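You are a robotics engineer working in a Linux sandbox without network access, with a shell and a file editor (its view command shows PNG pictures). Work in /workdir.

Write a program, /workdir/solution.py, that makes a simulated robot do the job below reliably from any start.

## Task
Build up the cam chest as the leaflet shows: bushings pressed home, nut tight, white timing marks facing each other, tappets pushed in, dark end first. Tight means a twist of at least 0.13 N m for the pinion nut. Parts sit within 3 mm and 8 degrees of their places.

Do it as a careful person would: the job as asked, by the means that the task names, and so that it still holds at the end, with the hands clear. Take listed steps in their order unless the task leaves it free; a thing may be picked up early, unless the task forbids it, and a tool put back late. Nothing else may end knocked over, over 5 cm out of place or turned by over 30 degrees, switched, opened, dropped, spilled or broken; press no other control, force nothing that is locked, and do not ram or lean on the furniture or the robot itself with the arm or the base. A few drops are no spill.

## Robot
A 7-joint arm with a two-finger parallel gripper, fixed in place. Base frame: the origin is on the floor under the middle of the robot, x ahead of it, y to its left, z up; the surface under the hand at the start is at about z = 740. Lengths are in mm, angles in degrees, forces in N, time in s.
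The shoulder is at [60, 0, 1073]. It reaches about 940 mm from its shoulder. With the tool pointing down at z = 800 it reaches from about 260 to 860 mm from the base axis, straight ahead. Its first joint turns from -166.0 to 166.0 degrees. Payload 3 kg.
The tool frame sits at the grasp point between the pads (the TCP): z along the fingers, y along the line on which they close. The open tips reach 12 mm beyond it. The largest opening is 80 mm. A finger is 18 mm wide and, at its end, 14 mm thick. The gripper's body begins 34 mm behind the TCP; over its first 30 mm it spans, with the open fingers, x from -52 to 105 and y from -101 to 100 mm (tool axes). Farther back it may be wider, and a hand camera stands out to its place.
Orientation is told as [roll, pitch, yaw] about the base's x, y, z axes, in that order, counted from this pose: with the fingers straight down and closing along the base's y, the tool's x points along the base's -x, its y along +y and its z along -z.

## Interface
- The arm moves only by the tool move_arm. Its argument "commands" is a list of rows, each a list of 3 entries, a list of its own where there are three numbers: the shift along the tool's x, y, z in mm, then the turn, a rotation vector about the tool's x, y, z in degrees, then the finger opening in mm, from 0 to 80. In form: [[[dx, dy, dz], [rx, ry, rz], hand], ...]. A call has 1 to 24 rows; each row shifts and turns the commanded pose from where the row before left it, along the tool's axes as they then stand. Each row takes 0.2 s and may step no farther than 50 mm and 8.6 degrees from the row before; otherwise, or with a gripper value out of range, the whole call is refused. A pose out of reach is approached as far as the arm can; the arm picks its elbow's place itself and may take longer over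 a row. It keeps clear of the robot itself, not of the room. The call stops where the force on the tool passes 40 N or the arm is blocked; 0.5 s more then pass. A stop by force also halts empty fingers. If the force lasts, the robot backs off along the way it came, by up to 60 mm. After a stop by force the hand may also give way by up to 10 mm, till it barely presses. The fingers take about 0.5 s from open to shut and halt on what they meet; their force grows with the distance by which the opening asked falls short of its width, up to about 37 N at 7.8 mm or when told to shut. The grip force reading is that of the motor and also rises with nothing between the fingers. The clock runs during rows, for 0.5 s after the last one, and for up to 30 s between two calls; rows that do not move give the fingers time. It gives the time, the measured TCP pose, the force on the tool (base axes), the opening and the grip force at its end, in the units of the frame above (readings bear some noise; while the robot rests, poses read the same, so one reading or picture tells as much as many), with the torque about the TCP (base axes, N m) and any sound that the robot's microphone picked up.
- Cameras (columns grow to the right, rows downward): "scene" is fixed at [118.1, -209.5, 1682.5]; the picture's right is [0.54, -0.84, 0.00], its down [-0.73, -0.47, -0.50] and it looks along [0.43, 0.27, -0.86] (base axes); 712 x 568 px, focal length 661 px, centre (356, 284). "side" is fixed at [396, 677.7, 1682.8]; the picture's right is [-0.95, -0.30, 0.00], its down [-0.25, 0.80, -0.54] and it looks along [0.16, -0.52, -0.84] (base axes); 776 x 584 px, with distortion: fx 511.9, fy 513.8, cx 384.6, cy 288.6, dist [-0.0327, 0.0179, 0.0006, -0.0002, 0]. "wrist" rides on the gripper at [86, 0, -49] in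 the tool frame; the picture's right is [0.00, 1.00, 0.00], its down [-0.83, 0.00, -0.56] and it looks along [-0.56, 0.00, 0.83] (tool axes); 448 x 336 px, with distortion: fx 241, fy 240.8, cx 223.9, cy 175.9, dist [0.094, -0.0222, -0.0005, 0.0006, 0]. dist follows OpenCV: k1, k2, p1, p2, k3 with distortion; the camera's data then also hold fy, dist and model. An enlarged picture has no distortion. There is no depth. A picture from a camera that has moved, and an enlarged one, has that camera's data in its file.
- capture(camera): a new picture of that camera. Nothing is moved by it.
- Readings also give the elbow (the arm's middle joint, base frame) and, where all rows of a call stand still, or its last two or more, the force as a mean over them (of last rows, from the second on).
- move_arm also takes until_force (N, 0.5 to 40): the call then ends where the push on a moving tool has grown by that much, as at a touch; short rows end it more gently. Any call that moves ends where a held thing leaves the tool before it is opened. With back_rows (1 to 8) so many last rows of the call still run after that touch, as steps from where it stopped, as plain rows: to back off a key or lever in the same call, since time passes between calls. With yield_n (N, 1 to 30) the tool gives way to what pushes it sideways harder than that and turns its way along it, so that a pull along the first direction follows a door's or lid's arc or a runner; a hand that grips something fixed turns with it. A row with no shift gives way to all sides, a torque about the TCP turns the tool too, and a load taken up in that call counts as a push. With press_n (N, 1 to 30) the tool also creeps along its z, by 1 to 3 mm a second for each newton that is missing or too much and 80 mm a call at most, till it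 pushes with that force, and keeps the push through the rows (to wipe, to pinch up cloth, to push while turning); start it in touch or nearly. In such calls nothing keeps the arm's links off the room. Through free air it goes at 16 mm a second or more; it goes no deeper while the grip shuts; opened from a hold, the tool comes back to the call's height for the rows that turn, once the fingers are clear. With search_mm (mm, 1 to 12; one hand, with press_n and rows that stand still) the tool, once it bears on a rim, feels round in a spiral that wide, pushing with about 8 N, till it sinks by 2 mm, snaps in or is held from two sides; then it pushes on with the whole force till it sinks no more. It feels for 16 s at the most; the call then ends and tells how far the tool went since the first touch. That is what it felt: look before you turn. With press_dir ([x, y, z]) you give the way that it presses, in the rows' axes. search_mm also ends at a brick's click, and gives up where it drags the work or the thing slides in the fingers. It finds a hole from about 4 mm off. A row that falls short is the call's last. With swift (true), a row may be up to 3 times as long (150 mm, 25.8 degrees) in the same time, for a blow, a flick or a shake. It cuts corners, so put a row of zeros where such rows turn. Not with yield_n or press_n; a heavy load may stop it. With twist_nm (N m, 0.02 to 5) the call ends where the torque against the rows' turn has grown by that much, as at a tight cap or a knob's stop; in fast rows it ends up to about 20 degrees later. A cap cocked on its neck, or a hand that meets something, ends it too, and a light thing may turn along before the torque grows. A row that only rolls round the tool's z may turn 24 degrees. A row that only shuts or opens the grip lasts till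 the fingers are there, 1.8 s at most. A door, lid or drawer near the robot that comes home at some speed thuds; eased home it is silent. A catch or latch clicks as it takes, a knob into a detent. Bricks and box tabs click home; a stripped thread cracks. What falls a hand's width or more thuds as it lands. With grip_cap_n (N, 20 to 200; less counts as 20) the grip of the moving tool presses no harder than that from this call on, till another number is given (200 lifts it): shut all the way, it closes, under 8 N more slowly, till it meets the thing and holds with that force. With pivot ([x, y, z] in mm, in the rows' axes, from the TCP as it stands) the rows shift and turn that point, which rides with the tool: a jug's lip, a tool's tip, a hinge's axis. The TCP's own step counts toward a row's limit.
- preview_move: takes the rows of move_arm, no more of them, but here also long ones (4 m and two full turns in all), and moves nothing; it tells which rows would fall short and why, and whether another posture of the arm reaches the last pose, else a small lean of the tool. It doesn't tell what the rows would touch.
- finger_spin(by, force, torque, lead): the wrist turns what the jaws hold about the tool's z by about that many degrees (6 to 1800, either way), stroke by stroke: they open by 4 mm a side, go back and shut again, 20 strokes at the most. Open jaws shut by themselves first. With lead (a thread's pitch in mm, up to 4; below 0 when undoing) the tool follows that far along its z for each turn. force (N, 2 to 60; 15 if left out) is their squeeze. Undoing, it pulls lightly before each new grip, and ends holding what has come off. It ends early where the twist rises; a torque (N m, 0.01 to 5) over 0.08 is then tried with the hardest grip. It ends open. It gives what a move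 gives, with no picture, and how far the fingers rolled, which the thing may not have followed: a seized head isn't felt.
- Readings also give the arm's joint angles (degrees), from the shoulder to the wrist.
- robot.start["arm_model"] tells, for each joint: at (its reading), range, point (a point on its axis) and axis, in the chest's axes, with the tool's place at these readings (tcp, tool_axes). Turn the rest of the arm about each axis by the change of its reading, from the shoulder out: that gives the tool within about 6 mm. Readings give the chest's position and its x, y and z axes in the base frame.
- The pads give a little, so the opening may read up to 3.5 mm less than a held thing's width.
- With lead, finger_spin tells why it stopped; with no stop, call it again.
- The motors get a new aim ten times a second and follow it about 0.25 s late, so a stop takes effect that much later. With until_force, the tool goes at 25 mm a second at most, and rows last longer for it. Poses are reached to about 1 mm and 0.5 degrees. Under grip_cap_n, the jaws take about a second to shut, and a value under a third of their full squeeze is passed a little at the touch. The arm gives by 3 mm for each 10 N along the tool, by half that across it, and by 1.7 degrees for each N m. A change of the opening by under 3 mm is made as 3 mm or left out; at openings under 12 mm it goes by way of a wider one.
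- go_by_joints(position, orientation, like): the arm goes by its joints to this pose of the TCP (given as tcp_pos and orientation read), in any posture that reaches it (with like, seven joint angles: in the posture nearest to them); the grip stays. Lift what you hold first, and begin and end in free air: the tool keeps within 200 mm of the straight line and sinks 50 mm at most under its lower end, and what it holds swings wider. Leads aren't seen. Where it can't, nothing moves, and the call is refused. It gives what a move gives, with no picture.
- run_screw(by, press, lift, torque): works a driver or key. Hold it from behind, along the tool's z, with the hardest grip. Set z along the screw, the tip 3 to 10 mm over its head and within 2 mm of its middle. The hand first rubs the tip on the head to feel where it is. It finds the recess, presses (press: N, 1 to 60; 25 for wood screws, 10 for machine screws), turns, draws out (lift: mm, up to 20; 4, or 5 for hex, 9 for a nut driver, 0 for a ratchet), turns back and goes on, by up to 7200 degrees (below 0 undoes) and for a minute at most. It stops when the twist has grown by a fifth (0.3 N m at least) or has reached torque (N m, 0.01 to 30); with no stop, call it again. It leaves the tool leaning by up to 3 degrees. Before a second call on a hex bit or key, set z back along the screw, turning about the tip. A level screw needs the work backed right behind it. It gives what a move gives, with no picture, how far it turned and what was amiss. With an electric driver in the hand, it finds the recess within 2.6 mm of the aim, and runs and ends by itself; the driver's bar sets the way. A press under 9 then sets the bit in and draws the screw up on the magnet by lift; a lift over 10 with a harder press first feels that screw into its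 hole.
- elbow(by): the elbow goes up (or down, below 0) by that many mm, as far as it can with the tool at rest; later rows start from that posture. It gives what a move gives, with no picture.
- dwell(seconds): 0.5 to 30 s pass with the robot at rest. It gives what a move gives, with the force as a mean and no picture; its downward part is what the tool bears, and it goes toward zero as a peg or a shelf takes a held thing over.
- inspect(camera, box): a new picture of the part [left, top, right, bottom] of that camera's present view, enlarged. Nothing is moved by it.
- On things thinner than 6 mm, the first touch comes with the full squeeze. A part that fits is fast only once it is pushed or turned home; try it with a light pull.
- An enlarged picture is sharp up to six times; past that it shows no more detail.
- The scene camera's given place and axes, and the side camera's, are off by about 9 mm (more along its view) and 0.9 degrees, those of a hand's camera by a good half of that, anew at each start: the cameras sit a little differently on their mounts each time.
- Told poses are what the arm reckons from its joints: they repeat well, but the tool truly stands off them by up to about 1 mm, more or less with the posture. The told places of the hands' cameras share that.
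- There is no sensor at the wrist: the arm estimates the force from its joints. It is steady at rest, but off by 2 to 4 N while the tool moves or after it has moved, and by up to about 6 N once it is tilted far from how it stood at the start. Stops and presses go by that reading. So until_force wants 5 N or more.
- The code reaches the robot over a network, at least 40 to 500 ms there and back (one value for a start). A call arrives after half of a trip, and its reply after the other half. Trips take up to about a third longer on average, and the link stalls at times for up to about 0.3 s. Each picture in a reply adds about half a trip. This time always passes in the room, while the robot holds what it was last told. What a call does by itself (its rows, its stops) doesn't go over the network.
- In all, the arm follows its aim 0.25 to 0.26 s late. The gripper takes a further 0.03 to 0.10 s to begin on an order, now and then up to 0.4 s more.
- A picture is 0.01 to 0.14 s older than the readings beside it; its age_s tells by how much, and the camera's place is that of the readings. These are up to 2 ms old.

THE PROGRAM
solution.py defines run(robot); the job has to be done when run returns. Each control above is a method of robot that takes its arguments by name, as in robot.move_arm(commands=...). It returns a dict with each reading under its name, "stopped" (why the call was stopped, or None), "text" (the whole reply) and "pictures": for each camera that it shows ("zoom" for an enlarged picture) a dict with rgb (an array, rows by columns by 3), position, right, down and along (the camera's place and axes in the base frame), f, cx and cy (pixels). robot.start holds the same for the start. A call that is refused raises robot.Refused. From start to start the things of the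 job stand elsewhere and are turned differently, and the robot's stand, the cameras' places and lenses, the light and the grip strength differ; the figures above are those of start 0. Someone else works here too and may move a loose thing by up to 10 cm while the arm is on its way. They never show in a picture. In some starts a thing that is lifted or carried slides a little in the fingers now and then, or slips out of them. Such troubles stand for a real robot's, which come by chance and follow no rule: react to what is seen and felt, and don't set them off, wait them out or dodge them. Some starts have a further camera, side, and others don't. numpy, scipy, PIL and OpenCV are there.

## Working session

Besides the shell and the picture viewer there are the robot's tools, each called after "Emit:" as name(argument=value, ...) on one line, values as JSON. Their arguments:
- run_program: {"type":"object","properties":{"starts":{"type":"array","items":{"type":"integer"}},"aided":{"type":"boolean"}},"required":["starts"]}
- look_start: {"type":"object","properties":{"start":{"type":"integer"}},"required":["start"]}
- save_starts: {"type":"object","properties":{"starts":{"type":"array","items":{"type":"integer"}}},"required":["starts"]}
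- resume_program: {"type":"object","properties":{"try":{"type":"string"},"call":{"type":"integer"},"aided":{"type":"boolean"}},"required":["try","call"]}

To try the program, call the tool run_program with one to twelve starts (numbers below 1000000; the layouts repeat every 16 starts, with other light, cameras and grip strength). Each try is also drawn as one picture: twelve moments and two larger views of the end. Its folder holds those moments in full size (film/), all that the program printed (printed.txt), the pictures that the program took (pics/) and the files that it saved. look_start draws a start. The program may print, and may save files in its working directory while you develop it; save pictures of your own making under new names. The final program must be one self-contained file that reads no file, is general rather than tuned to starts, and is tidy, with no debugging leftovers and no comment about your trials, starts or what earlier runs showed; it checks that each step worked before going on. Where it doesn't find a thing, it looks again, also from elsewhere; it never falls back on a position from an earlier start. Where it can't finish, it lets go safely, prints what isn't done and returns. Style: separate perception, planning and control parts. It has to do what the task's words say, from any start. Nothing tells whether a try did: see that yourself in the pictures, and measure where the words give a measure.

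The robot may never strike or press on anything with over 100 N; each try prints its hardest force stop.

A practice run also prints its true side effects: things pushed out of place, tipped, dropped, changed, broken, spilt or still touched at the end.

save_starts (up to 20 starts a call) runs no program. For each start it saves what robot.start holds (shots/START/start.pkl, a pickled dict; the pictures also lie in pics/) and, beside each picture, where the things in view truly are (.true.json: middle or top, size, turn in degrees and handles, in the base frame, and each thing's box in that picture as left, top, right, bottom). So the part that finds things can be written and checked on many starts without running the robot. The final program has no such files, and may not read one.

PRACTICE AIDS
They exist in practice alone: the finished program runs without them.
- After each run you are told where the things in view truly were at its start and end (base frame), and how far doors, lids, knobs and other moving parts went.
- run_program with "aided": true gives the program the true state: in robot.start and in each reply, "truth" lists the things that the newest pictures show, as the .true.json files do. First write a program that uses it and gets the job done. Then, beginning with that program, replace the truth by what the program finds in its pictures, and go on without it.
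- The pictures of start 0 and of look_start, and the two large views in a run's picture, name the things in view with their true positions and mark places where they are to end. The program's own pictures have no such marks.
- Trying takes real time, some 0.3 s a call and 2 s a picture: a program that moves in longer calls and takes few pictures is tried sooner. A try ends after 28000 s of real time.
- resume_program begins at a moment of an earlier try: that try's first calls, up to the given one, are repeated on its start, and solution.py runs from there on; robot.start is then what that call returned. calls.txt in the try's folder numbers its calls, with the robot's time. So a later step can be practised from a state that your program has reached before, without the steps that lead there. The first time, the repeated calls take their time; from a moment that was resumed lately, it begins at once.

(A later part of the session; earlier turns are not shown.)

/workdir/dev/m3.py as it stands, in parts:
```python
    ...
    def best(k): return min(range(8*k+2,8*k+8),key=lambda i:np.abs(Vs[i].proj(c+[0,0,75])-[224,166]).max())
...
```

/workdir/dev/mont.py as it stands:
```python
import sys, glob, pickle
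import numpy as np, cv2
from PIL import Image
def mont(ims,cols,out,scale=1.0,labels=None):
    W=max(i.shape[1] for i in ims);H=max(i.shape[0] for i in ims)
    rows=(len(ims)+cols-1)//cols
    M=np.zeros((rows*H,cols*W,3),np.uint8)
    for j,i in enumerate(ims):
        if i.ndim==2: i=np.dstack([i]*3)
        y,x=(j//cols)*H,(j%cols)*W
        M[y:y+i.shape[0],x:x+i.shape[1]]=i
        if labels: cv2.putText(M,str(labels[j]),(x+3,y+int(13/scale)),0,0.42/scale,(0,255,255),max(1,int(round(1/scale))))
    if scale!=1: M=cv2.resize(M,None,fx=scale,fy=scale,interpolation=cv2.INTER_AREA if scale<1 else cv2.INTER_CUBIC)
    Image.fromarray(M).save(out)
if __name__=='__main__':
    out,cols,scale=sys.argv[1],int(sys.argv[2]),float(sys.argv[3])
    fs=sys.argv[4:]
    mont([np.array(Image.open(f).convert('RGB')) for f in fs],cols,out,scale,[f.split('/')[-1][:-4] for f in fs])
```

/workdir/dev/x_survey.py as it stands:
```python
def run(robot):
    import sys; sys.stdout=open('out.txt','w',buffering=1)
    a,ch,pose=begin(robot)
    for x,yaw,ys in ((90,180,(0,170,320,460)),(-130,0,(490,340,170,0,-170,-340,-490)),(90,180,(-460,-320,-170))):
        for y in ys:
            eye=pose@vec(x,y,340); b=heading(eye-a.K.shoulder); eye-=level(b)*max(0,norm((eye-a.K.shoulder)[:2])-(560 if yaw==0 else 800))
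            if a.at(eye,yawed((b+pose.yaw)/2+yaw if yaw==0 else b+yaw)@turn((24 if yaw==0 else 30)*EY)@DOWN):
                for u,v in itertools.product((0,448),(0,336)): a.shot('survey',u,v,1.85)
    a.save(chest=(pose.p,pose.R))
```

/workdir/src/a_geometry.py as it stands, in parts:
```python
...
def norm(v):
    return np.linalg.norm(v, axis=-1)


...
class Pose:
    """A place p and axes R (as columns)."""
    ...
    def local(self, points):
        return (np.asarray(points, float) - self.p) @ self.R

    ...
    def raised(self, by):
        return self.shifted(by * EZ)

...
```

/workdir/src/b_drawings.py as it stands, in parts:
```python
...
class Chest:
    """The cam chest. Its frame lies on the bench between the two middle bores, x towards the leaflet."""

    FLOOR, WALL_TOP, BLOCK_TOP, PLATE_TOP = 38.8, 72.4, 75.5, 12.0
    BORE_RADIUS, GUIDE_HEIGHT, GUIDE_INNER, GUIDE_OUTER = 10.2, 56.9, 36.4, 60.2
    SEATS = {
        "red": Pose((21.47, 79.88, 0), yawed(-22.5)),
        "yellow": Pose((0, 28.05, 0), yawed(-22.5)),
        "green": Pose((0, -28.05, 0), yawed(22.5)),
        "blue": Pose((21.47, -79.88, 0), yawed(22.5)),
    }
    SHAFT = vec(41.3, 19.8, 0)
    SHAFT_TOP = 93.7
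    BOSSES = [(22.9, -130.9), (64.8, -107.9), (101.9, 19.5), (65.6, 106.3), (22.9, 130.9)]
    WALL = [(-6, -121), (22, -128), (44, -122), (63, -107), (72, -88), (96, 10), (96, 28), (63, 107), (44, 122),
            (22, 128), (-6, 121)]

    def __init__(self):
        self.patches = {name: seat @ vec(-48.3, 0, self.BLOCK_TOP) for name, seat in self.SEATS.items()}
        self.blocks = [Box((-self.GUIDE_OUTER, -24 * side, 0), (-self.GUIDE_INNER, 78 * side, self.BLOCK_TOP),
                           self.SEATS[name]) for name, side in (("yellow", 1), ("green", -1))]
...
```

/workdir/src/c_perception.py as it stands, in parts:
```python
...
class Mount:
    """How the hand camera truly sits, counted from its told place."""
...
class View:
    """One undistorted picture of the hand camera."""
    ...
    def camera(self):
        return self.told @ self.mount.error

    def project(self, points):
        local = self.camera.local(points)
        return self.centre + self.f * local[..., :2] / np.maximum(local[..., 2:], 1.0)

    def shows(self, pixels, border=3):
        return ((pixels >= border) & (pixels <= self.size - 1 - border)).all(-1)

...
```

Emit:
run_program(starts=[16,17,2,3,5,6,7,8], aided=true)

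```text
start 16: the program ran to its end; ended at 65 s after 96 calls; force stops 0; side effects: none; picture: runs/007_start16/film.png
truly, at the start (base frame, mm): red cam gear middle [596.0, 278.0, 781.0], turned -45.0 degrees; yellow cam gear middle [473.0, 156.0, 776.0], turned -32.0 degrees; green cam gear middle [680.0, 372.0, 776.0], turned -14.0 degrees; blue cam gear middle [455.0, 285.0, 763.0], turned -122.0 degrees; oil pump worm middle [793.0, -171.0, 755.0], turned -21.0 degrees; pinion gear middle [440.0, -195.0, 745.0], turned -166.0 degrees; tappet middle [514.0, -142.0, 768.0], turned -81.0 degrees; brass shim middle [616.0, -136.0, 757.0], turned -90.0 degrees; tappet middle [521.0, -187.0, 768.0], turned -81.0 degrees; brass shim middle [616.0, -182.0, 757.0], turned -90.0 degrees; tappet middle [528.0, -233.0, 768.0], turned -81.0 degrees; brass shim middle [616.0, -228.0, 757.0], turned -90.0 degrees; tappet middle [535.0, -278.0, 768.0], turned -81.0 degrees; brass shim middle [616.0, -274.0, 757.0], turned -90.0 degrees; bronze bushing middle [586.0, 560.0, 750.0], turned -21.0 degrees; bronze bushing middle [394.0, 430.0, 750.0], turned 93.0 degrees
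truly, at the end (base frame, mm): red cam gear middle [596.0, 278.0, 781.0], turned -45.0 degrees; yellow cam gear middle [473.0, 156.0, 776.0], turned -32.0 degrees; green cam gear middle [680.0, 372.0, 776.0], turned -14.0 degrees; blue cam gear middle [455.0, 285.0, 763.0], turned -122.0 degrees; oil pump worm middle [793.0, -171.0, 755.0], turned -21.0 degrees; pinion gear middle [440.0, -195.0, 745.0], turned -166.0 degrees; tappet middle [514.0, -142.0, 768.0], turned -81.0 degrees; brass shim middle [616.0, -136.0, 757.0], turned -90.0 degrees; tappet middle [521.0, -187.0, 768.0], turned -81.0 degrees; brass shim middle [616.0, -182.0, 757.0], turned -90.0 degrees; tappet middle [528.0, -233.0, 768.0], turned -81.0 degrees; brass shim middle [616.0, -228.0, 757.0], turned -90.0 degrees; tappet middle [535.0, -278.0, 768.0], turned -81.0 degrees; brass shim middle [616.0, -274.0, 757.0], turned -90.0 degrees; bronze bushing middle [586.0, 560.0, 750.0], turned -21.0 degrees; bronze bushing middle [394.0, 430.0, 750.0], turned 93.0 degrees

start 17: the program ran to its end; ended at 111 s after 96 calls; force stops 0; side effects: none; picture: runs/007_start17/film.png
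truly, at the start (base frame, mm): red cam gear middle [794.0, 343.0, 776.0], turned -145.0 degrees; yellow cam gear middle [556.0, 488.0, 776.0], turned -129.0 degrees; green cam gear middle [488.0, 51.0, 776.0], turned 120.0 degrees; blue cam gear middle [363.0, 390.0, 776.0], turned -128.0 degrees; oil pump worm middle [724.0, -41.0, 755.0], turned 129.0 degrees; pinion gear middle [804.0, -279.0, 745.0], turned -39.0 degrees; tappet middle [464.0, -180.0, 768.0], turned -104.0 degrees; brass shim middle [572.0, -202.0, 757.0], turned -101.0 degrees; tappet middle [452.0, -225.0, 768.0], turned -104.0 degrees; brass shim middle [563.0, -247.0, 757.0], turned -101.0 degrees; tappet middle [441.0, -269.0, 768.0], turned -104.0 degrees; brass shim middle [555.0, -292.0, 757.0], turned -101.0 degrees; tappet middle [429.0, -314.0, 768.0], turned -104.0 degrees; brass shim middle [546.0, -337.0, 757.0], turned -101.0 degrees; bronze bushing middle [432.0, 314.0, 750.0], turned -54.0 degrees; bronze bushing middle [667.0, 388.0, 758.0], turned 142.0 degrees
truly, at the end (base frame, mm): red cam gear middle [794.0, 343.0, 776.0], turned -145.0 degrees; yellow cam gear middle [556.0, 488.0, 776.0], turned -129.0 degrees; green cam gear middle [488.0, 51.0, 776.0], turned 120.0 degrees; blue cam gear middle [363.0, 390.0, 776.0], turned -128.0 degrees; oil pump worm middle [724.0, -41.0, 755.0], turned 129.0 degrees; pinion gear middle [804.0, -279.0, 745.0], turned -39.0 degrees; tappet middle [464.0, -180.0, 768.0], turned -104.0 degrees; brass shim middle [572.0, -202.0, 757.0], turned -101.0 degrees; tappet middle [452.0, -225.0, 768.0], turned -104.0 degrees; brass shim middle [563.0, -247.0, 757.0], turned -101.0 degrees; tappet middle [441.0, -269.0, 768.0], turned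 -104.0 degrees; brass shim middle [555.0, -292.0, 757.0], turned -101.0 degrees; tappet middle [429.0, -314.0, 768.0], turned -104.0 degrees; brass shim middle [546.0, -337.0, 757.0], turned -101.0 degrees; bronze bushing middle [432.0, 314.0, 750.0], turned -54.0 degrees; bronze bushing middle [667.0, 388.0, 758.0], turned 142.0 degrees

start 2: the program ran to its end; ended at 55 s after 96 calls; force stops 0; side effects: none; picture: runs/007_start2/film.png
truly, at the start (base frame, mm): red cam gear middle [472.0, 93.0, 776.0], turned -72.0 degrees; yellow cam gear middle [330.0, 279.0, 776.0], turned 107.0 degrees; green cam gear middle [474.0, 248.0, 776.0], turned -1.0 degrees; blue cam gear middle [435.0, -9.0, 776.0], turned 88.0 degrees; oil pump worm middle [715.0, -22.0, 755.0], turned -13.0 degrees; pinion gear middle [843.0, -153.0, 745.0], turned 149.0 degrees; tappet middle [436.0, -100.0, 768.0], turned -100.0 degrees; brass shim middle [563.0, -123.0, 757.0], turned -99.0 degrees; tappet middle [429.0, -145.0, 768.0], turned -100.0 degrees; brass shim middle [556.0, -169.0, 757.0], turned -99.0 degrees; tappet middle [421.0, -191.0, 768.0], turned -100.0 degrees; brass shim middle [548.0, -214.0, 757.0], turned -99.0 degrees; tappet middle [413.0, -236.0, 768.0], turned -100.0 degrees; brass shim middle [541.0, -260.0, 757.0], turned -99.0 degrees; bronze bushing middle [730.0, 221.0, 750.0], turned 123.0 degrees; bronze bushing middle [612.0, 549.0, 750.0], turned -80.0 degrees
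truly, at the end (base frame, mm): red cam gear middle [472.0, 93.0, 776.0], turned -72.0 degrees; yellow cam gear middle [330.0, 279.0, 776.0], turned 107.0 degrees; green cam gear middle [474.0, 248.0, 776.0], turned -1.0 degrees; blue cam gear middle [435.0, -9.0, 776.0], turned 88.0 degrees; oil pump worm middle [715.0, -22.0, 755.0], turned -13.0 degrees; pinion gear middle [843.0, -153.0, 745.0], turned 149.0 degrees; tappet middle [436.0, -100.0, 768.0], turned -100.0 degrees; brass shim middle [563.0, -123.0, 757.0], turned -99.0 degrees; tappet middle [429.0, -145.0, 768.0], turned -100.0 degrees; brass shim middle [556.0, -169.0, 757.0], turned -99.0 degrees; tappet middle [421.0, -191.0, 768.0], turned -100.0 degrees; brass shim middle [548.0, -214.0, 757.0], turned -99.0 degrees; tappet middle [413.0, -236.0, 768.0], turned -100.0 degrees; brass shim middle [541.0, -260.0, 757.0], turned -99.0 degrees; bronze bushing middle [730.0, 221.0, 750.0], turned 123.0 degrees; bronze bushing middle [612.0, 549.0, 750.0], turned -80.0 degrees

start 3: the program ran to its end; ended at 80 s after 96 calls; force stops 0; side effects: none; picture: runs/007_start3/film.png
truly, at the start (base frame, mm): red cam gear middle [675.0, 283.0, 776.0], turned -174.0 degrees; yellow cam gear middle [470.0, 99.0, 763.0], turned 154.0 degrees; green cam gear middle [795.0, 396.0, 776.0], turned 105.0 degrees; blue cam gear middle [352.0, 101.0, 776.0], turned 63.0 degrees; oil pump worm middle [429.0, -188.0, 755.0], turned -96.0 degrees; pinion gear middle [746.0, -269.0, 745.0], turned 15.0 degrees; tappet middle [536.0, -216.0, 768.0], turned -94.0 degrees; brass shim middle [616.0, -186.0, 757.0], turned -90.0 degrees; tappet middle [532.0, -262.0, 768.0], turned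 -94.0 degrees; brass shim middle [616.0, -232.0, 757.0], turned -90.0 degrees; tappet middle [529.0, -308.0, 768.0], turned -94.0 degrees; brass shim middle [616.0, -278.0, 757.0], turned -90.0 degrees; tappet middle [526.0, -354.0, 768.0], turned -94.0 degrees; brass shim middle [616.0, -324.0, 757.0], turned -90.0 degrees; bronze bushing middle [720.0, 202.0, 750.0], turned 83.0 degrees; bronze bushing middle [406.0, 387.0, 750.0], turned 158.0 degrees
truly, at the end (base frame, mm): red cam gear middle [675.0, 283.0, 776.0], turned -174.0 degrees; yellow cam gear middle [470.0, 99.0, 763.0], turned 154.0 degrees; green cam gear middle [795.0, 396.0, 776.0], turned 105.0 degrees; blue cam gear middle [352.0, 101.0, 776.0], turned 63.0 degrees; oil pump worm middle [429.0, -188.0, 755.0], turned -96.0 degrees; pinion gear middle [746.0, -269.0, 745.0], turned 15.0 degrees; tappet middle [536.0, -216.0, 768.0], turned -94.0 degrees; brass shim middle [616.0, -186.0, 757.0], turned -90.0 degrees; tappet middle [532.0, -262.0, 768.0], turned -94.0 degrees; brass shim middle [616.0, -232.0, 757.0], turned -90.0 degrees; tappet middle [529.0, -308.0, 768.0], turned -94.0 degrees; brass shim middle [616.0, -278.0, 757.0], turned -90.0 degrees; tappet middle [526.0, -354.0, 768.0], turned -94.0 degrees; brass shim middle [616.0, -324.0, 757.0], turned -90.0 degrees; bronze bushing middle [720.0, 202.0, 750.0], turned 83.0 degrees; bronze bushing middle [406.0, 387.0, 750.0], turned 158.0 degrees

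start 5: the program ran to its end; ended at 69 s after 92 calls; force stops 0; side effects: none; picture: runs/007_start5/film.png
truly, at the start (base frame, mm): red cam gear middle [745.0, 143.0, 776.0], turned -107.0 degrees; yellow cam gear middle [570.0, 341.0, 776.0], turned -158.0 degrees; green cam gear middle [473.0, -27.0, 776.0], turned 81.0 degrees; blue cam gear middle [481.0, -182.0, 776.0], turned 76.0 degrees; oil pump worm middle [459.0, -400.0, 755.0], turned 122.0 degrees; pinion gear middle [680.0, -439.0, 753.0], turned 141.0 degrees; tappet middle [535.0, -336.0, 768.0], turned -90.0 degrees; brass shim middle [616.0, -336.0, 757.0], turned -90.0 degrees; tappet middle [535.0, -382.0, 768.0], turned -90.0 degrees; brass shim middle [616.0, -382.0, 757.0], turned -90.0 degrees; tappet middle [535.0, -428.0, 768.0], turned -90.0 degrees; brass shim middle [616.0, -428.0, 757.0], turned -90.0 degrees; tappet middle [535.0, -474.0, 768.0], turned -90.0 degrees; brass shim middle [616.0, -474.0, 757.0], turned -90.0 degrees; bronze bushing middle [700.0, 54.0, 750.0], turned 33.0 degrees; bronze bushing middle [673.0, 227.0, 758.0], turned -22.0 degrees
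truly, at the end (base frame, mm): red cam gear middle [745.0, 143.0, 776.0], turned -107.0 degrees; yellow cam gear middle [570.0, 341.0, 776.0], turned -158.0 degrees; green cam gear middle [473.0, -27.0, 776.0], turned 81.0 degrees; blue cam gear middle [481.0, -182.0, 776.0], turned 76.0 degrees; oil pump worm middle [459.0, -400.0, 755.0], turned 122.0 degrees; pinion gear middle [680.0, -439.0, 753.0], turned 141.0 degrees; tappet middle [535.0, -336.0, 768.0], turned -90.0 degrees; brass shim middle [616.0, -336.0, 757.0], turned -90.0 degrees; tappet middle [535.0, -382.0, 768.0], turned -90.0 degrees; brass shim middle [616.0, -382.0, 757.0], turned -90.0 degrees; tappet middle [535.0, -428.0, 768.0], turned -90.0 degrees; brass shim middle [616.0, -428.0, 757.0], turned -90.0 degrees; tappet middle [535.0, -474.0, 768.0], turned -90.0 degrees; brass shim middle [616.0, -474.0, 757.0], turned -90.0 degrees; bronze bushing middle [700.0, 54.0, 750.0], turned 33.0 degrees; bronze bushing middle [673.0, 227.0, 758.0], turned -22.0 degrees

start 6: the program ran to its end; ended at 57 s after 92 calls; force stops 0; side effects: none; picture: runs/007_start6/film.png
truly, at the start (base frame, mm): red cam gear middle [517.0, -409.0, 772.0], turned -73.0 degrees; yellow cam gear middle [465.0, -209.0, 763.0], turned 73.0 degrees; green cam gear middle [261.0, -298.0, 776.0], turned 148.0 degrees; blue cam gear middle [223.0, -431.0, 776.0], turned 88.0 degrees; oil pump worm middle [283.0, -842.0, 755.0], turned -133.0 degrees; pinion gear middle [77.0, -419.0, 745.0], turned -140.0 degrees; tappet middle [176.0, -581.0, 768.0], turned -135.0 degrees; brass shim middle [233.0, -638.0, 757.0], turned -135.0 degrees; tappet middle [144.0, -613.0, 768.0],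 turned -135.0 degrees; brass shim middle [201.0, -670.0, 757.0], turned -135.0 degrees; tappet middle [111.0, -646.0, 768.0], turned -135.0 degrees; brass shim middle [168.0, -703.0, 757.0], turned -135.0 degrees; tappet middle [78.0, -678.0, 768.0], turned -135.0 degrees; brass shim middle [136.0, -735.0, 757.0], turned -135.0 degrees; bronze bushing middle [615.0, -86.0, 750.0], turned -38.0 degrees; bronze bushing middle [667.0, -365.0, 750.0], turned -22.0 degrees
truly, at the end (base frame, mm): red cam gear middle [517.0, -409.0, 772.0], turned -73.0 degrees; yellow cam gear middle [465.0, -209.0, 763.0], turned 73.0 degrees; green cam gear middle [261.0, -298.0, 776.0], turned 148.0 degrees; blue cam gear middle [223.0, -431.0, 776.0], turned 88.0 degrees; oil pump worm middle [283.0, -842.0, 755.0], turned -133.0 degrees; pinion gear middle [77.0, -419.0, 745.0], turned -140.0 degrees; tappet middle [176.0, -581.0, 768.0], turned -135.0 degrees; brass shim middle [233.0, -638.0, 757.0], turned -135.0 degrees; tappet middle [144.0, -613.0, 768.0], turned -135.0 degrees; brass shim middle [201.0, -670.0, 757.0], turned -135.0 degrees; tappet middle [111.0, -646.0, 768.0], turned -135.0 degrees; brass shim middle [168.0, -703.0, 757.0], turned -135.0 degrees; tappet middle [78.0, -678.0, 768.0], turned -135.0 degrees; brass shim middle [136.0, -735.0, 757.0], turned -135.0 degrees; bronze bushing middle [615.0, -86.0, 750.0], turned -38.0 degrees; bronze bushing middle [667.0, -365.0, 750.0], turned -22.0 degrees

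start 7: the program ran to its end; ended at 54 s after 96 calls; force stops 0; side effects: none; picture: runs/007_start7/film.png
truly, at the start (base frame, mm): red cam gear middle [478.0, 112.0, 776.0], turned -174.0 degrees; yellow cam gear middle [349.0, 163.0, 776.0], turned -79.0 degrees; green cam gear middle [616.0, 241.0, 781.0], turned -39.0 degrees; blue cam gear middle [788.0, 432.0, 776.0], turned -32.0 degrees; oil pump worm middle [814.0, -140.0, 755.0], turned 110.0 degrees; pinion gear middle [721.0, -30.0, 745.0], turned -173.0 degrees; tappet middle [460.0, -41.0, 768.0], turned -123.0 degrees; brass shim middle [573.0, -146.0, 757.0], turned -94.0 degrees; tappet middle [435.0, -79.0, 768.0], turned -123.0 degrees; brass shim middle [569.0, -192.0, 757.0], turned -94.0 degrees; tappet middle [411.0, -118.0, 768.0], turned -123.0 degrees; brass shim middle [566.0, -238.0, 757.0], turned -94.0 degrees; tappet middle [386.0, -157.0, 768.0], turned -123.0 degrees; brass shim middle [562.0, -284.0, 757.0], turned -94.0 degrees; bronze bushing middle [453.0, 527.0, 750.0], turned 85.0 degrees; bronze bushing middle [531.0, 433.0, 758.0], turned -159.0 degrees
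truly, at the end (base frame, mm): red cam gear middle [478.0, 112.0, 776.0], turned -174.0 degrees; yellow cam gear middle [349.0, 163.0, 776.0], turned -79.0 degrees; green cam gear middle [616.0, 241.0, 781.0], turned -39.0 degrees; blue cam gear middle [788.0, 432.0, 776.0], turned -32.0 degrees; oil pump worm middle [814.0, -140.0, 755.0], turned 110.0 degrees; pinion gear middle [721.0, -30.0, 745.0], turned -173.0 degrees; tappet middle [460.0, -41.0, 768.0], turned -123.0 degrees; brass shim middle [573.0, -146.0, 757.0], turned -94.0 degrees; tappet middle [435.0, -79.0, 768.0], turned -123.0 degrees; brass shim middle [569.0, -192.0, 757.0], turned -94.0 degrees; tappet middle [411.0, -118.0, 768.0], turned -123.0 degrees; brass shim middle [566.0, -238.0, 757.0], turned -94.0 degrees; tappet middle [386.0, -157.0, 768.0], turned -123.0 degrees; brass shim middle [562.0, -284.0, 757.0], turned -94.0 degrees; bronze bushing middle [453.0, 527.0, 750.0], turned 85.0 degrees; bronze bushing middle [531.0, 433.0, 758.0], turned -159.0 degrees

start 8: the program ran to its end; ended at 62 s after 96 calls; force stops 0; side effects: none; picture: runs/007_start8/film.png
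truly, at the start (base frame, mm): red cam gear middle [620.0, 175.0, 781.0], turned -50.0 degrees; yellow cam gear middle [712.0, 228.0, 776.0], turned -166.0 degrees; green cam gear middle [409.0, 213.0, 776.0], turned 146.0 degrees; blue cam gear middle [367.0, 84.0, 776.0], turned 47.0 degrees; oil pump worm middle [410.0, -293.0, 755.0], turned -163.0 degrees; pinion gear middle [728.0, -273.0, 745.0], turned 54.0 degrees; tappet middle [535.0, -236.0, 768.0], turned -90.0 degrees; brass shim middle [608.0, -218.0, 757.0], turned -90.0 degrees; tappet middle [535.0, -282.0, 768.0], turned -90.0 degrees; brass shim middle [608.0, -264.0, 757.0], turned -90.0 degrees; tappet middle [535.0, -328.0, 768.0], turned -90.0 degrees; brass shim middle [608.0, -310.0, 757.0], turned -90.0 degrees; tappet middle [535.0, -374.0, 768.0], turned -90.0 degrees; brass shim middle [609.0, -356.0, 757.0], turned -90.0 degrees; bronze bushing middle [519.0, 437.0, 750.0], turned 84.0 degrees; bronze bushing middle [800.0, 297.0, 750.0], turned -83.0 degrees
truly, at the end (base frame, mm): red cam gear middle [620.0, 175.0, 781.0], turned -50.0 degrees; yellow cam gear middle [712.0, 228.0, 776.0], turned -166.0 degrees; green cam gear middle [409.0, 213.0, 776.0], turned 146.0 degrees; blue cam gear middle [367.0, 84.0, 776.0], turned 47.0 degrees; oil pump worm middle [410.0, -293.0, 755.0], turned -163.0 degrees; pinion gear middle [728.0, -273.0, 745.0], turned 54.0 degrees; tappet middle [535.0, -236.0, 768.0], turned -90.0 degrees; brass shim middle [608.0, -218.0, 757.0], turned -90.0 degrees; tappet middle [535.0, -282.0, 768.0], turned -90.0 degrees; brass shim middle [608.0, -264.0, 757.0], turned -90.0 degrees; tappet middle [535.0, -328.0, 768.0], turned -90.0 degrees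; brass shim middle [608.0, -310.0, 757.0], turned -90.0 degrees; tappet middle [535.0, -374.0, 768.0], turned -90.0 degrees; brass shim middle [609.0, -356.0, 757.0], turned -90.0 degrees; bronze bushing middle [519.0, 437.0, 750.0], turned 84.0 degrees; bronze bushing middle [800.0, 297.0, 750.0], turned -83.0 degrees
```

```bash
cd /workdir
grep -h -E "^cal|unreach|REFUS|False" runs/007_*/out.txt | cut -c1-200; df -h /workdir | tail -1; du -sh runs
```

```text
cal [580.0163107   69.43069633 738.70268965] 0.08514470428474384 0.6260388161577193 [-1.02045991 -3.14044247 -8.16725279] [ 0.22156662  0.00726527 -0.13520891]
cal [579.93195984  19.89946187 739.61188713] 0.5037683950994185 0.6458864855230186 [-2.42356452  1.94047804 -6.38440021] [-0.23184801  0.58334878 -0.14409018]
cal [579.88673844  69.47720871 739.30826791] 0.3911741518685197 0.6831651314614883 [-2.98066583  2.25947354 -0.83954863] [ 0.60135583  0.92372806 -0.40535819]
cal [580.0149155   19.00921911 739.13587701] 0.3033675418673363 0.6698527423282369 [-2.98927007  4.12260598 -2.93597881] [-0.04769559  0.41047536 -0.73033548]
unreachable [ 568.18804635 -126.17469815 1018.33883686] [ -13.76457404   -8.13908243    1.07627676  146.24953054   23.17423143
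cal [ 580.34325605 -129.95155635  739.12818603] 0.05183562771630077 0.6502383891298452 [-2.2735123   1.29977906  5.9867014 ] [ 0.10626568 -0.16547068  0.01350261]
unreachable [ 342.89771212 -460.56219082 1008.91564628] [ -58.59524518   -4.26060773    1.60109188  143.50382646   23.79066762
cal [ 352.7636184  -466.05518567  739.21723826] -44.92124887339226 0.7248389831608733 [ 1.24640919  2.97382793 -3.37087541] [ 0.20161552  0.34679778 -0.01080887]
cal [579.87097112  69.7431756  739.13047087] -0.06101556019198169 0.6538189577013208 [ 0.15579694 -0.76816568  9.4580374 ] [ 0.10117118  0.63640625 -0.21875157]
[True, True, True, True, False, True]
cal [579.72340553 -29.77393073 739.25981025] 0.06174050935014886 0.6473871982313211 [ 4.96953064  0.88654529 -0.68836871] [-0.63158684  0.3232308  -0.05579029]
/dev/vda        252G  2.1G   80G   3% /
626M	runs
```

Emit:
run_program(starts=[9,10,11,12,13,14,15], aided=true)

```text
start 9: the program ran to its end; ended at 81 s after 92 calls; force stops 0; side effects: none; picture: runs/008_start9/film.png
truly, at the start (base frame, mm): red cam gear middle [655.0, 32.0, 772.0], turned 151.0 degrees; yellow cam gear middle [477.0, 64.0, 763.0], turned 97.0 degrees; green cam gear middle [734.0, 142.0, 776.0], turned 139.0 degrees; blue cam gear middle [404.0, 94.0, 776.0], turned 103.0 degrees; oil pump worm middle [429.0, -243.0, 755.0], turned -17.0 degrees; pinion gear middle [698.0, -312.0, 753.0], turned 148.0 degrees; tappet middle [543.0, -311.0, 768.0], turned -91.0 degrees; brass shim middle [616.0, -336.0, 757.0], turned -90.0 degrees; tappet middle [542.0, -357.0, 768.0], turned -91.0 degrees; brass shim middle [616.0, -382.0, 757.0], turned -90.0 degrees; tappet middle [540.0, -403.0, 768.0], turned -91.0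 degrees; brass shim middle [616.0, -428.0, 757.0], turned -90.0 degrees; tappet middle [539.0, -449.0, 768.0], turned -91.0 degrees; brass shim middle [616.0, -474.0, 757.0], turned -90.0 degrees; bronze bushing middle [568.0, 293.0, 750.0], turned -9.0 degrees; bronze bushing middle [698.0, 244.0, 758.0], turned 75.0 degrees
truly, at the end (base frame, mm): red cam gear middle [655.0, 32.0, 772.0], turned 151.0 degrees; yellow cam gear middle [477.0, 64.0, 763.0], turned 97.0 degrees; green cam gear middle [734.0, 142.0, 776.0], turned 139.0 degrees; blue cam gear middle [404.0, 94.0, 776.0], turned 103.0 degrees; oil pump worm middle [429.0, -243.0, 755.0], turned -17.0 degrees; pinion gear middle [698.0, -312.0, 753.0], turned 148.0 degrees; tappet middle [543.0, -311.0, 768.0], turned -91.0 degrees; brass shim middle [616.0, -336.0, 757.0], turned -90.0 degrees; tappet middle [542.0, -357.0, 768.0], turned -91.0 degrees; brass shim middle [616.0, -382.0, 757.0], turned -90.0 degrees; tappet middle [540.0, -403.0, 768.0], turned -91.0 degrees; brass shim middle [616.0, -428.0, 757.0], turned -90.0 degrees; tappet middle [539.0, -449.0, 768.0], turned -91.0 degrees; brass shim middle [616.0, -474.0, 757.0], turned -90.0 degrees; bronze bushing middle [568.0, 293.0, 750.0], turned -9.0 degrees; bronze bushing middle [698.0, 244.0, 758.0], turned 75.0 degrees

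start 10: the program ran to its end; ended at 69 s after 96 calls; force stops 0; side effects: none; picture: runs/008_start10/film.png
truly, at the start (base frame, mm): red cam gear middle [476.0, 79.0, 776.0], turned 164.0 degrees; yellow cam gear middle [693.0, 139.0, 763.0], turned 121.0 degrees; green cam gear middle [350.0, 120.0, 776.0], turned 98.0 degrees; blue cam gear middle [594.0, 440.0, 776.0], turned 40.0 degrees; oil pump worm middle [398.0, -353.0, 755.0], turned 123.0 degrees; pinion gear middle [787.0, -313.0, 745.0], turned 80.0 degrees; tappet middle [452.0, -129.0, 768.0], turned -78.0 degrees; brass shim middle [595.0, -233.0, 757.0], turned -103.0 degrees; tappet middle [462.0, -174.0, 768.0], turned -78.0 degrees; brass shim middle [585.0, -278.0, 757.0], turned -103.0 degrees; tappet middle [472.0, -219.0, 768.0], turned -78.0 degrees; brass shim middle [575.0, -323.0, 757.0], turned -103.0 degrees; tappet middle [481.0, -264.0, 768.0], turned -78.0 degrees; brass shim middle [565.0, -368.0, 757.0], turned -103.0 degrees; bronze bushing middle [697.0, 241.0, 750.0], turned 126.0 degrees; bronze bushing middle [465.0, 272.0, 750.0], turned 19.0 degrees
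truly, at the end (base frame, mm): red cam gear middle [476.0, 79.0, 776.0], turned 164.0 degrees; yellow cam gear middle [693.0, 139.0, 763.0], turned 121.0 degrees; green cam gear middle [350.0, 120.0, 776.0], turned 98.0 degrees; blue cam gear middle [594.0, 440.0, 776.0], turned 40.0 degrees; oil pump worm middle [398.0, -353.0, 755.0], turned 123.0 degrees; pinion gear middle [787.0, -313.0, 745.0], turned 80.0 degrees; tappet middle [452.0, -129.0, 768.0], turned -78.0 degrees; brass shim middle [595.0, -233.0, 757.0], turned -103.0 degrees; tappet middle [462.0, -174.0, 768.0], turned -78.0 degrees; brass shim middle [585.0, -278.0, 757.0], turned -103.0 degrees; tappet middle [472.0, -219.0, 768.0], turned -78.0 degrees; brass shim middle [575.0, -323.0, 757.0], turned -103.0 degrees; tappet middle [481.0, -264.0, 768.0], turned -78.0 degrees; brass shim middle [565.0, -368.0, 757.0], turned -103.0 degrees; bronze bushing middle [697.0, 241.0, 750.0], turned 126.0 degrees; bronze bushing middle [465.0, 272.0, 750.0], turned 19.0 degrees

start 11: the program ran to its end; ended at 71 s after 96 calls; force stops 0; side effects: none; picture: runs/008_start11/film.png
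truly, at the start (base frame, mm): red cam gear middle [544.0, 194.0, 774.0], turned 166.0 degrees; yellow cam gear middle [487.0, 322.0, 776.0], turned 81.0 degrees; green cam gear middle [359.0, 60.0, 776.0], turned -67.0 degrees; blue cam gear middle [460.0, -49.0, 776.0], turned -150.0 degrees; oil pump worm middle [710.0, -131.0, 753.0], turned -25.0 degrees; pinion gear middle [828.0, -355.0, 745.0], turned -84.0 degrees; tappet middle [416.0, -198.0, 768.0], turned -77.0 degrees; brass shim middle [607.0, -161.0, 757.0], turned -106.0 degrees; tappet middle [427.0, -243.0, 768.0], turned -77.0 degrees; brass shim middle [594.0, -205.0, 757.0], turned -106.0 degrees; tappet middle [437.0, -288.0, 768.0], turned -77.0 degrees; brass shim middle [582.0, -249.0, 757.0], turned -106.0 degrees; tappet middle [448.0, -333.0, 768.0], turned -77.0 degrees; brass shim middle [569.0, -294.0, 757.0], turned -106.0 degrees; bronze bushing middle [536.0, 495.0, 750.0], turned -65.0 degrees; bronze bushing middle [856.0, 213.0, 750.0], turned -150.0 degrees
truly, at the end (base frame, mm): red cam gear middle [544.0, 194.0, 774.0], turned 166.0 degrees; yellow cam gear middle [487.0, 322.0, 776.0], turned 81.0 degrees; green cam gear middle [359.0, 60.0, 776.0], turned -67.0 degrees; blue cam gear middle [460.0, -49.0, 776.0], turned -150.0 degrees; oil pump worm middle [710.0, -131.0, 753.0], turned -25.0 degrees; pinion gear middle [828.0, -355.0, 745.0], turned -84.0 degrees; tappet middle [416.0, -198.0, 768.0], turned -77.0 degrees; brass shim middle [607.0, -161.0, 757.0], turned -106.0 degrees; tappet middle [427.0, -243.0, 768.0], turned -77.0 degrees; brass shim middle [594.0, -205.0, 757.0], turned -106.0 degrees; tappet middle [437.0, -288.0, 768.0], turned -77.0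 degrees; brass shim middle [582.0, -249.0, 757.0], turned -106.0 degrees; tappet middle [448.0, -333.0, 768.0], turned -77.0 degrees; brass shim middle [569.0, -294.0, 757.0], turned -106.0 degrees; bronze bushing middle [536.0, 495.0, 750.0], turned -65.0 degrees; bronze bushing middle [856.0, 213.0, 750.0], turned -150.0 degrees

start 12: the program ran to its end; ended at 73 s after 96 calls; force stops 0; side effects: none; picture: runs/008_start12/film.png
truly, at the start (base frame, mm): red cam gear middle [484.0, 76.0, 776.0], turned -37.0 degrees; yellow cam gear middle [431.0, 280.0, 776.0], turned -10.0 degrees; green cam gear middle [718.0, 208.0, 776.0], turned -101.0 degrees; blue cam gear middle [454.0, -170.0, 776.0], turned 86.0 degrees; oil pump worm middle [464.0, -10.0, 755.0], turned 19.0 degrees; pinion gear middle [418.0, -351.0, 745.0], turned 4.0 degrees; tappet middle [518.0, -256.0, 768.0], turned -90.0 degrees; brass shim middle [600.0, -277.0, 757.0], turned -87.0 degrees; tappet middle [518.0, -302.0, 768.0], turned -90.0 degrees; brass shim middle [602.0, -323.0, 757.0], turned -87.0 degrees; tappet middle [519.0, -348.0, 768.0], turned -90.0 degrees; brass shim middle [604.0, -368.0, 757.0], turned -87.0 degrees; tappet middle [519.0, -394.0, 768.0], turned -90.0 degrees; brass shim middle [607.0, -414.0, 757.0], turned -87.0 degrees; bronze bushing middle [460.0, 167.0, 750.0], turned -125.0 degrees; bronze bushing middle [693.0, 120.0, 750.0], turned 10.0 degrees
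truly, at the end (base frame, mm): red cam gear middle [484.0, 76.0, 776.0], turned -37.0 degrees; yellow cam gear middle [431.0, 280.0, 776.0], turned -10.0 degrees; green cam gear middle [718.0, 208.0, 776.0], turned -101.0 degrees; blue cam gear middle [454.0, -170.0, 776.0], turned 86.0 degrees; oil pump worm middle [464.0, -10.0, 755.0], turned 19.0 degrees; pinion gear middle [418.0, -351.0, 745.0], turned 4.0 degrees; tappet middle [518.0, -256.0, 768.0], turned -90.0 degrees; brass shim middle [600.0, -277.0, 757.0], turned -87.0 degrees; tappet middle [518.0, -302.0, 768.0], turned -90.0 degrees; brass shim middle [602.0, -323.0, 757.0], turned -87.0 degrees; tappet middle [519.0, -348.0, 768.0], turned -90.0 degrees; brass shim middle [604.0, -368.0, 757.0], turned -87.0 degrees; tappet middle [519.0, -394.0, 768.0], turned -90.0 degrees; brass shim middle [607.0, -414.0, 757.0], turned -87.0 degrees; bronze bushing middle [460.0, 167.0, 750.0], turned -125.0 degrees; bronze bushing middle [693.0, 120.0, 750.0], turned 10.0 degrees

start 13: the program ran to its end; ended at 68 s after 96 calls; force stops 0; side effects: none; picture: runs/008_start13/film.png
truly, at the start (base frame, mm): red cam gear middle [440.0, 86.0, 776.0], turned -97.0 degrees; yellow cam gear middle [772.0, 245.0, 776.0], turned -155.0 degrees; green cam gear middle [419.0, 417.0, 776.0], turned 147.0 degrees; blue cam gear middle [480.0, -66.0, 763.0], turned 138.0 degrees; oil pump worm middle [390.0, -325.0, 755.0], turned -4.0 degrees; pinion gear middle [712.0, -123.0, 745.0], turned -86.0 degrees; tappet middle [543.0, -240.0, 768.0], turned -90.0 degrees; brass shim middle [616.0, -236.0, 757.0], turned -90.0 degrees; tappet middle [543.0, -286.0, 768.0], turned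 -90.0 degrees; brass shim middle [616.0, -282.0, 757.0], turned -90.0 degrees; tappet middle [543.0, -332.0, 768.0], turned -90.0 degrees; brass shim middle [616.0, -328.0, 757.0], turned -90.0 degrees; tappet middle [543.0, -378.0, 768.0], turned -90.0 degrees; brass shim middle [616.0, -374.0, 757.0], turned -90.0 degrees; bronze bushing middle [416.0, 171.0, 750.0], turned 165.0 degrees; bronze bushing middle [599.0, 445.0, 750.0], turned -4.0 degrees
truly, at the end (base frame, mm): red cam gear middle [440.0, 86.0, 776.0], turned -97.0 degrees; yellow cam gear middle [772.0, 245.0, 776.0], turned -155.0 degrees; green cam gear middle [419.0, 417.0, 776.0], turned 147.0 degrees; blue cam gear middle [480.0, -66.0, 763.0], turned 138.0 degrees; oil pump worm middle [390.0, -325.0, 755.0], turned -4.0 degrees; pinion gear middle [712.0, -123.0, 745.0], turned -86.0 degrees; tappet middle [543.0, -240.0, 768.0], turned -90.0 degrees; brass shim middle [616.0, -236.0, 757.0], turned -90.0 degrees; tappet middle [543.0, -286.0, 768.0], turned -90.0 degrees; brass shim middle [616.0, -282.0, 757.0], turned -90.0 degrees; tappet middle [543.0, -332.0, 768.0], turned -90.0 degrees; brass shim middle [616.0, -328.0, 757.0], turned -90.0 degrees; tappet middle [543.0, -378.0, 768.0], turned -90.0 degrees; brass shim middle [616.0, -374.0, 757.0], turned -90.0 degrees; bronze bushing middle [416.0, 171.0, 750.0], turned 165.0 degrees; bronze bushing middle [599.0, 445.0, 750.0], turned -4.0 degrees

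start 14: the program ran to its end; ended at 51 s after 96 calls; force stops 0; side effects: none; picture: runs/008_start14/film.png
truly, at the start (base frame, mm): red cam gear middle [695.0, 256.0, 763.0], turned -27.0 degrees; yellow cam gear middle [433.0, 383.0, 776.0], turned 139.0 degrees; green cam gear middle [459.0, 79.0, 776.0], turned -171.0 degrees; blue cam gear middle [466.0, -52.0, 763.0], turned 163.0 degrees; oil pump worm middle [724.0, 114.0, 755.0], turned 81.0 degrees; pinion gear middle [833.0, -219.0, 745.0], turned 125.0 degrees; tappet middle [488.0, -176.0, 768.0], turned -73.0 degrees; brass shim middle [611.0, -119.0, 757.0], turned -88.0 degrees; tappet middle [501.0, -220.0, 768.0], turned -73.0 degrees; brass shim middle [613.0, -165.0, 757.0], turned -88.0 degrees; tappet middle [515.0, -264.0, 768.0], turned -73.0 degrees; brass shim middle [614.0, -211.0, 757.0], turned -88.0 degrees; tappet middle [528.0, -308.0, 768.0], turned -73.0 degrees; brass shim middle [616.0, -257.0, 757.0], turned -88.0 degrees; bronze bushing middle [583.0, 524.0, 750.0], turned -116.0 degrees; bronze bushing middle [445.0, 147.0, 750.0], turned -64.0 degrees
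truly, at the end (base frame, mm): red cam gear middle [695.0, 256.0, 763.0], turned -27.0 degrees; yellow cam gear middle [433.0, 383.0, 776.0], turned 139.0 degrees; green cam gear middle [459.0, 79.0, 776.0], turned -171.0 degrees; blue cam gear middle [466.0, -52.0, 763.0], turned 163.0 degrees; oil pump worm middle [724.0, 114.0, 755.0], turned 81.0 degrees; pinion gear middle [833.0, -219.0, 745.0], turned 125.0 degrees; tappet middle [488.0, -176.0, 768.0], turned -73.0 degrees; brass shim middle [611.0, -119.0, 757.0], turned -88.0 degrees; tappet middle [501.0, -220.0, 768.0], turned -73.0 degrees; brass shim middle [613.0, -165.0, 757.0], turned -88.0 degrees; tappet middle [515.0, -264.0, 768.0], turned -73.0 degrees; brass shim middle [614.0, -211.0, 757.0], turned -88.0 degrees; tappet middle [528.0, -308.0, 768.0], turned -73.0 degrees; brass shim middle [616.0, -257.0, 757.0], turned -88.0 degrees; bronze bushing middle [583.0, 524.0, 750.0], turned -116.0 degrees; bronze bushing middle [445.0, 147.0, 750.0], turned -64.0 degrees

start 15: the program ran to its end; ended at 53 s after 96 calls; force stops 0; side effects: none; picture: runs/008_start15/film.png
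truly, at the start (base frame, mm): red cam gear middle [745.0, 252.0, 776.0], turned -110.0 degrees; yellow cam gear middle [586.0, 440.0, 776.0], turned 56.0 degrees; green cam gear middle [684.0, 184.0, 763.0], turned 167.0 degrees; blue cam gear middle [458.0, 428.0, 776.0], turned -162.0 degrees; oil pump worm middle [714.0, -437.0, 753.0], turned 174.0 degrees; pinion gear middle [719.0, -346.0, 753.0], turned 34.0 degrees; tappet middle [497.0, -271.0, 768.0], turned -101.0 degrees; brass shim middle [602.0, -252.0, 757.0], turned -86.0 degrees; tappet middle [488.0, -316.0, 768.0], turned -101.0 degrees; brass shim middle [604.0, -298.0, 757.0], turned -86.0 degrees; tappet middle [479.0, -361.0, 768.0], turned -101.0 degrees; brass shim middle [607.0, -344.0, 757.0], turned -86.0 degrees; tappet middle [470.0, -407.0, 768.0], turned -101.0 degrees; brass shim middle [610.0, -390.0, 757.0], turned -86.0 degrees; bronze bushing middle [580.0, 349.0, 758.0], turned -6.0 degrees; bronze bushing middle [387.0, 134.0, 750.0], turned 111.0 degrees
truly, at the end (base frame, mm): red cam gear middle [745.0, 252.0, 776.0], turned -110.0 degrees; yellow cam gear middle [586.0, 440.0, 776.0], turned 56.0 degrees; green cam gear middle [684.0, 184.0, 763.0], turned 167.0 degrees; blue cam gear middle [458.0, 428.0, 776.0], turned -162.0 degrees; oil pump worm middle [714.0, -437.0, 753.0], turned 174.0 degrees; pinion gear middle [719.0, -346.0, 753.0], turned 34.0 degrees; tappet middle [497.0, -271.0, 768.0], turned -101.0 degrees; brass shim middle [602.0, -252.0, 757.0], turned -86.0 degrees; tappet middle [488.0, -316.0, 768.0], turned -101.0 degrees; brass shim middle [604.0, -298.0, 757.0], turned -86.0 degrees; tappet middle [479.0, -361.0, 768.0], turned -101.0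 degrees; brass shim middle [607.0, -344.0, 757.0], turned -86.0 degrees; tappet middle [470.0, -407.0, 768.0], turned -101.0 degrees; brass shim middle [610.0, -390.0, 757.0], turned -86.0 degrees; bronze bushing middle [580.0, 349.0, 758.0], turned -6.0 degrees; bronze bushing middle [387.0, 134.0, 750.0], turned 111.0 degrees
```

```bash
cd /workdir
python3 - <<'E'
s=open('src/b_drawings.py').read()
s=s.replace("38.8, 72.4, 75.5, 12.0","38.0, 71.6, 74.7, 12.0").replace("10.2, 56.9,","10.2, 56.1,").replace("SHAFT_TOP = 93.7","SHAFT_TOP = 92.9")
open('src/b_drawings.py','w').write(s)
E
cd dev; cat > lib.py <<'E'
import glob,pickle,time,json,sys,os
for f in sorted(glob.glob('/workdir/src/[a-z]*.py')): exec(compile(open(f).read(),f,'exec'))
from mont import mont
np.set_printoptions(suppress=True,precision=2,linewidth=160)
SURV=sorted(glob.glob('/workdir/runs/00[678]_start*'),key=lambda r:int(r.split('start')[1])%16)
def load(run):
    D=pickle.load(open(run+'/log.pkl','rb')); m=Mount(); m.error=Pose(*D['mount'])
    Vs=[View(l['pic'],m,l['opening']) for l in D['log']]
    for v,l in zip(Vs,D['log']): v.tag=l['tag']
    cp=Pose(*D['chest'])
    if run in SURV: cp=cp.raised(.8)
    return Vs,D['log'],cp,m
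def mosaic(Vs,cp,z,res,X=(-330,400),Y=(-560,600)):
    xs=np.arange(X[1],X[0],-res); ys=np.arange(Y[1],Y[0],-res)
    P=cp@np.stack([*np.meshgrid(xs,ys,indexing='ij'),np.full((len(xs),len(ys)),z)],-1)
    out=np.zeros(P.shape,np.uint8); best=np.full(P.shape[:2],1e9)
    for v in Vs:
        uv=v.project(P); d=norm((P-v.camera.p)[...,:2]); l=v.camera.local(P)
        ok=v.shows(uv)&(d<best)&~((l[...,1]/l[...,2]>.3)&(np.abs(l[...,0]/l[...,2])>.27))
        im=cv2.remap(v.rgb,uv.astype(np.float32),None,cv2.INTER_LINEAR); out[ok]=im[ok]; best[ok]=d[ok]
    return out
E
python3 - <<'E'
from lib import *
ims=[]
for k in (4,9,11,15):
    Vs,L,cp,m=load(SURV[k]); ims.append(mosaic([v for v in Vs if v.tag=='survey'],cp,0,1.25))
mont(ims,2,'../pics/t.png')
E
```

```text
(no output)
```

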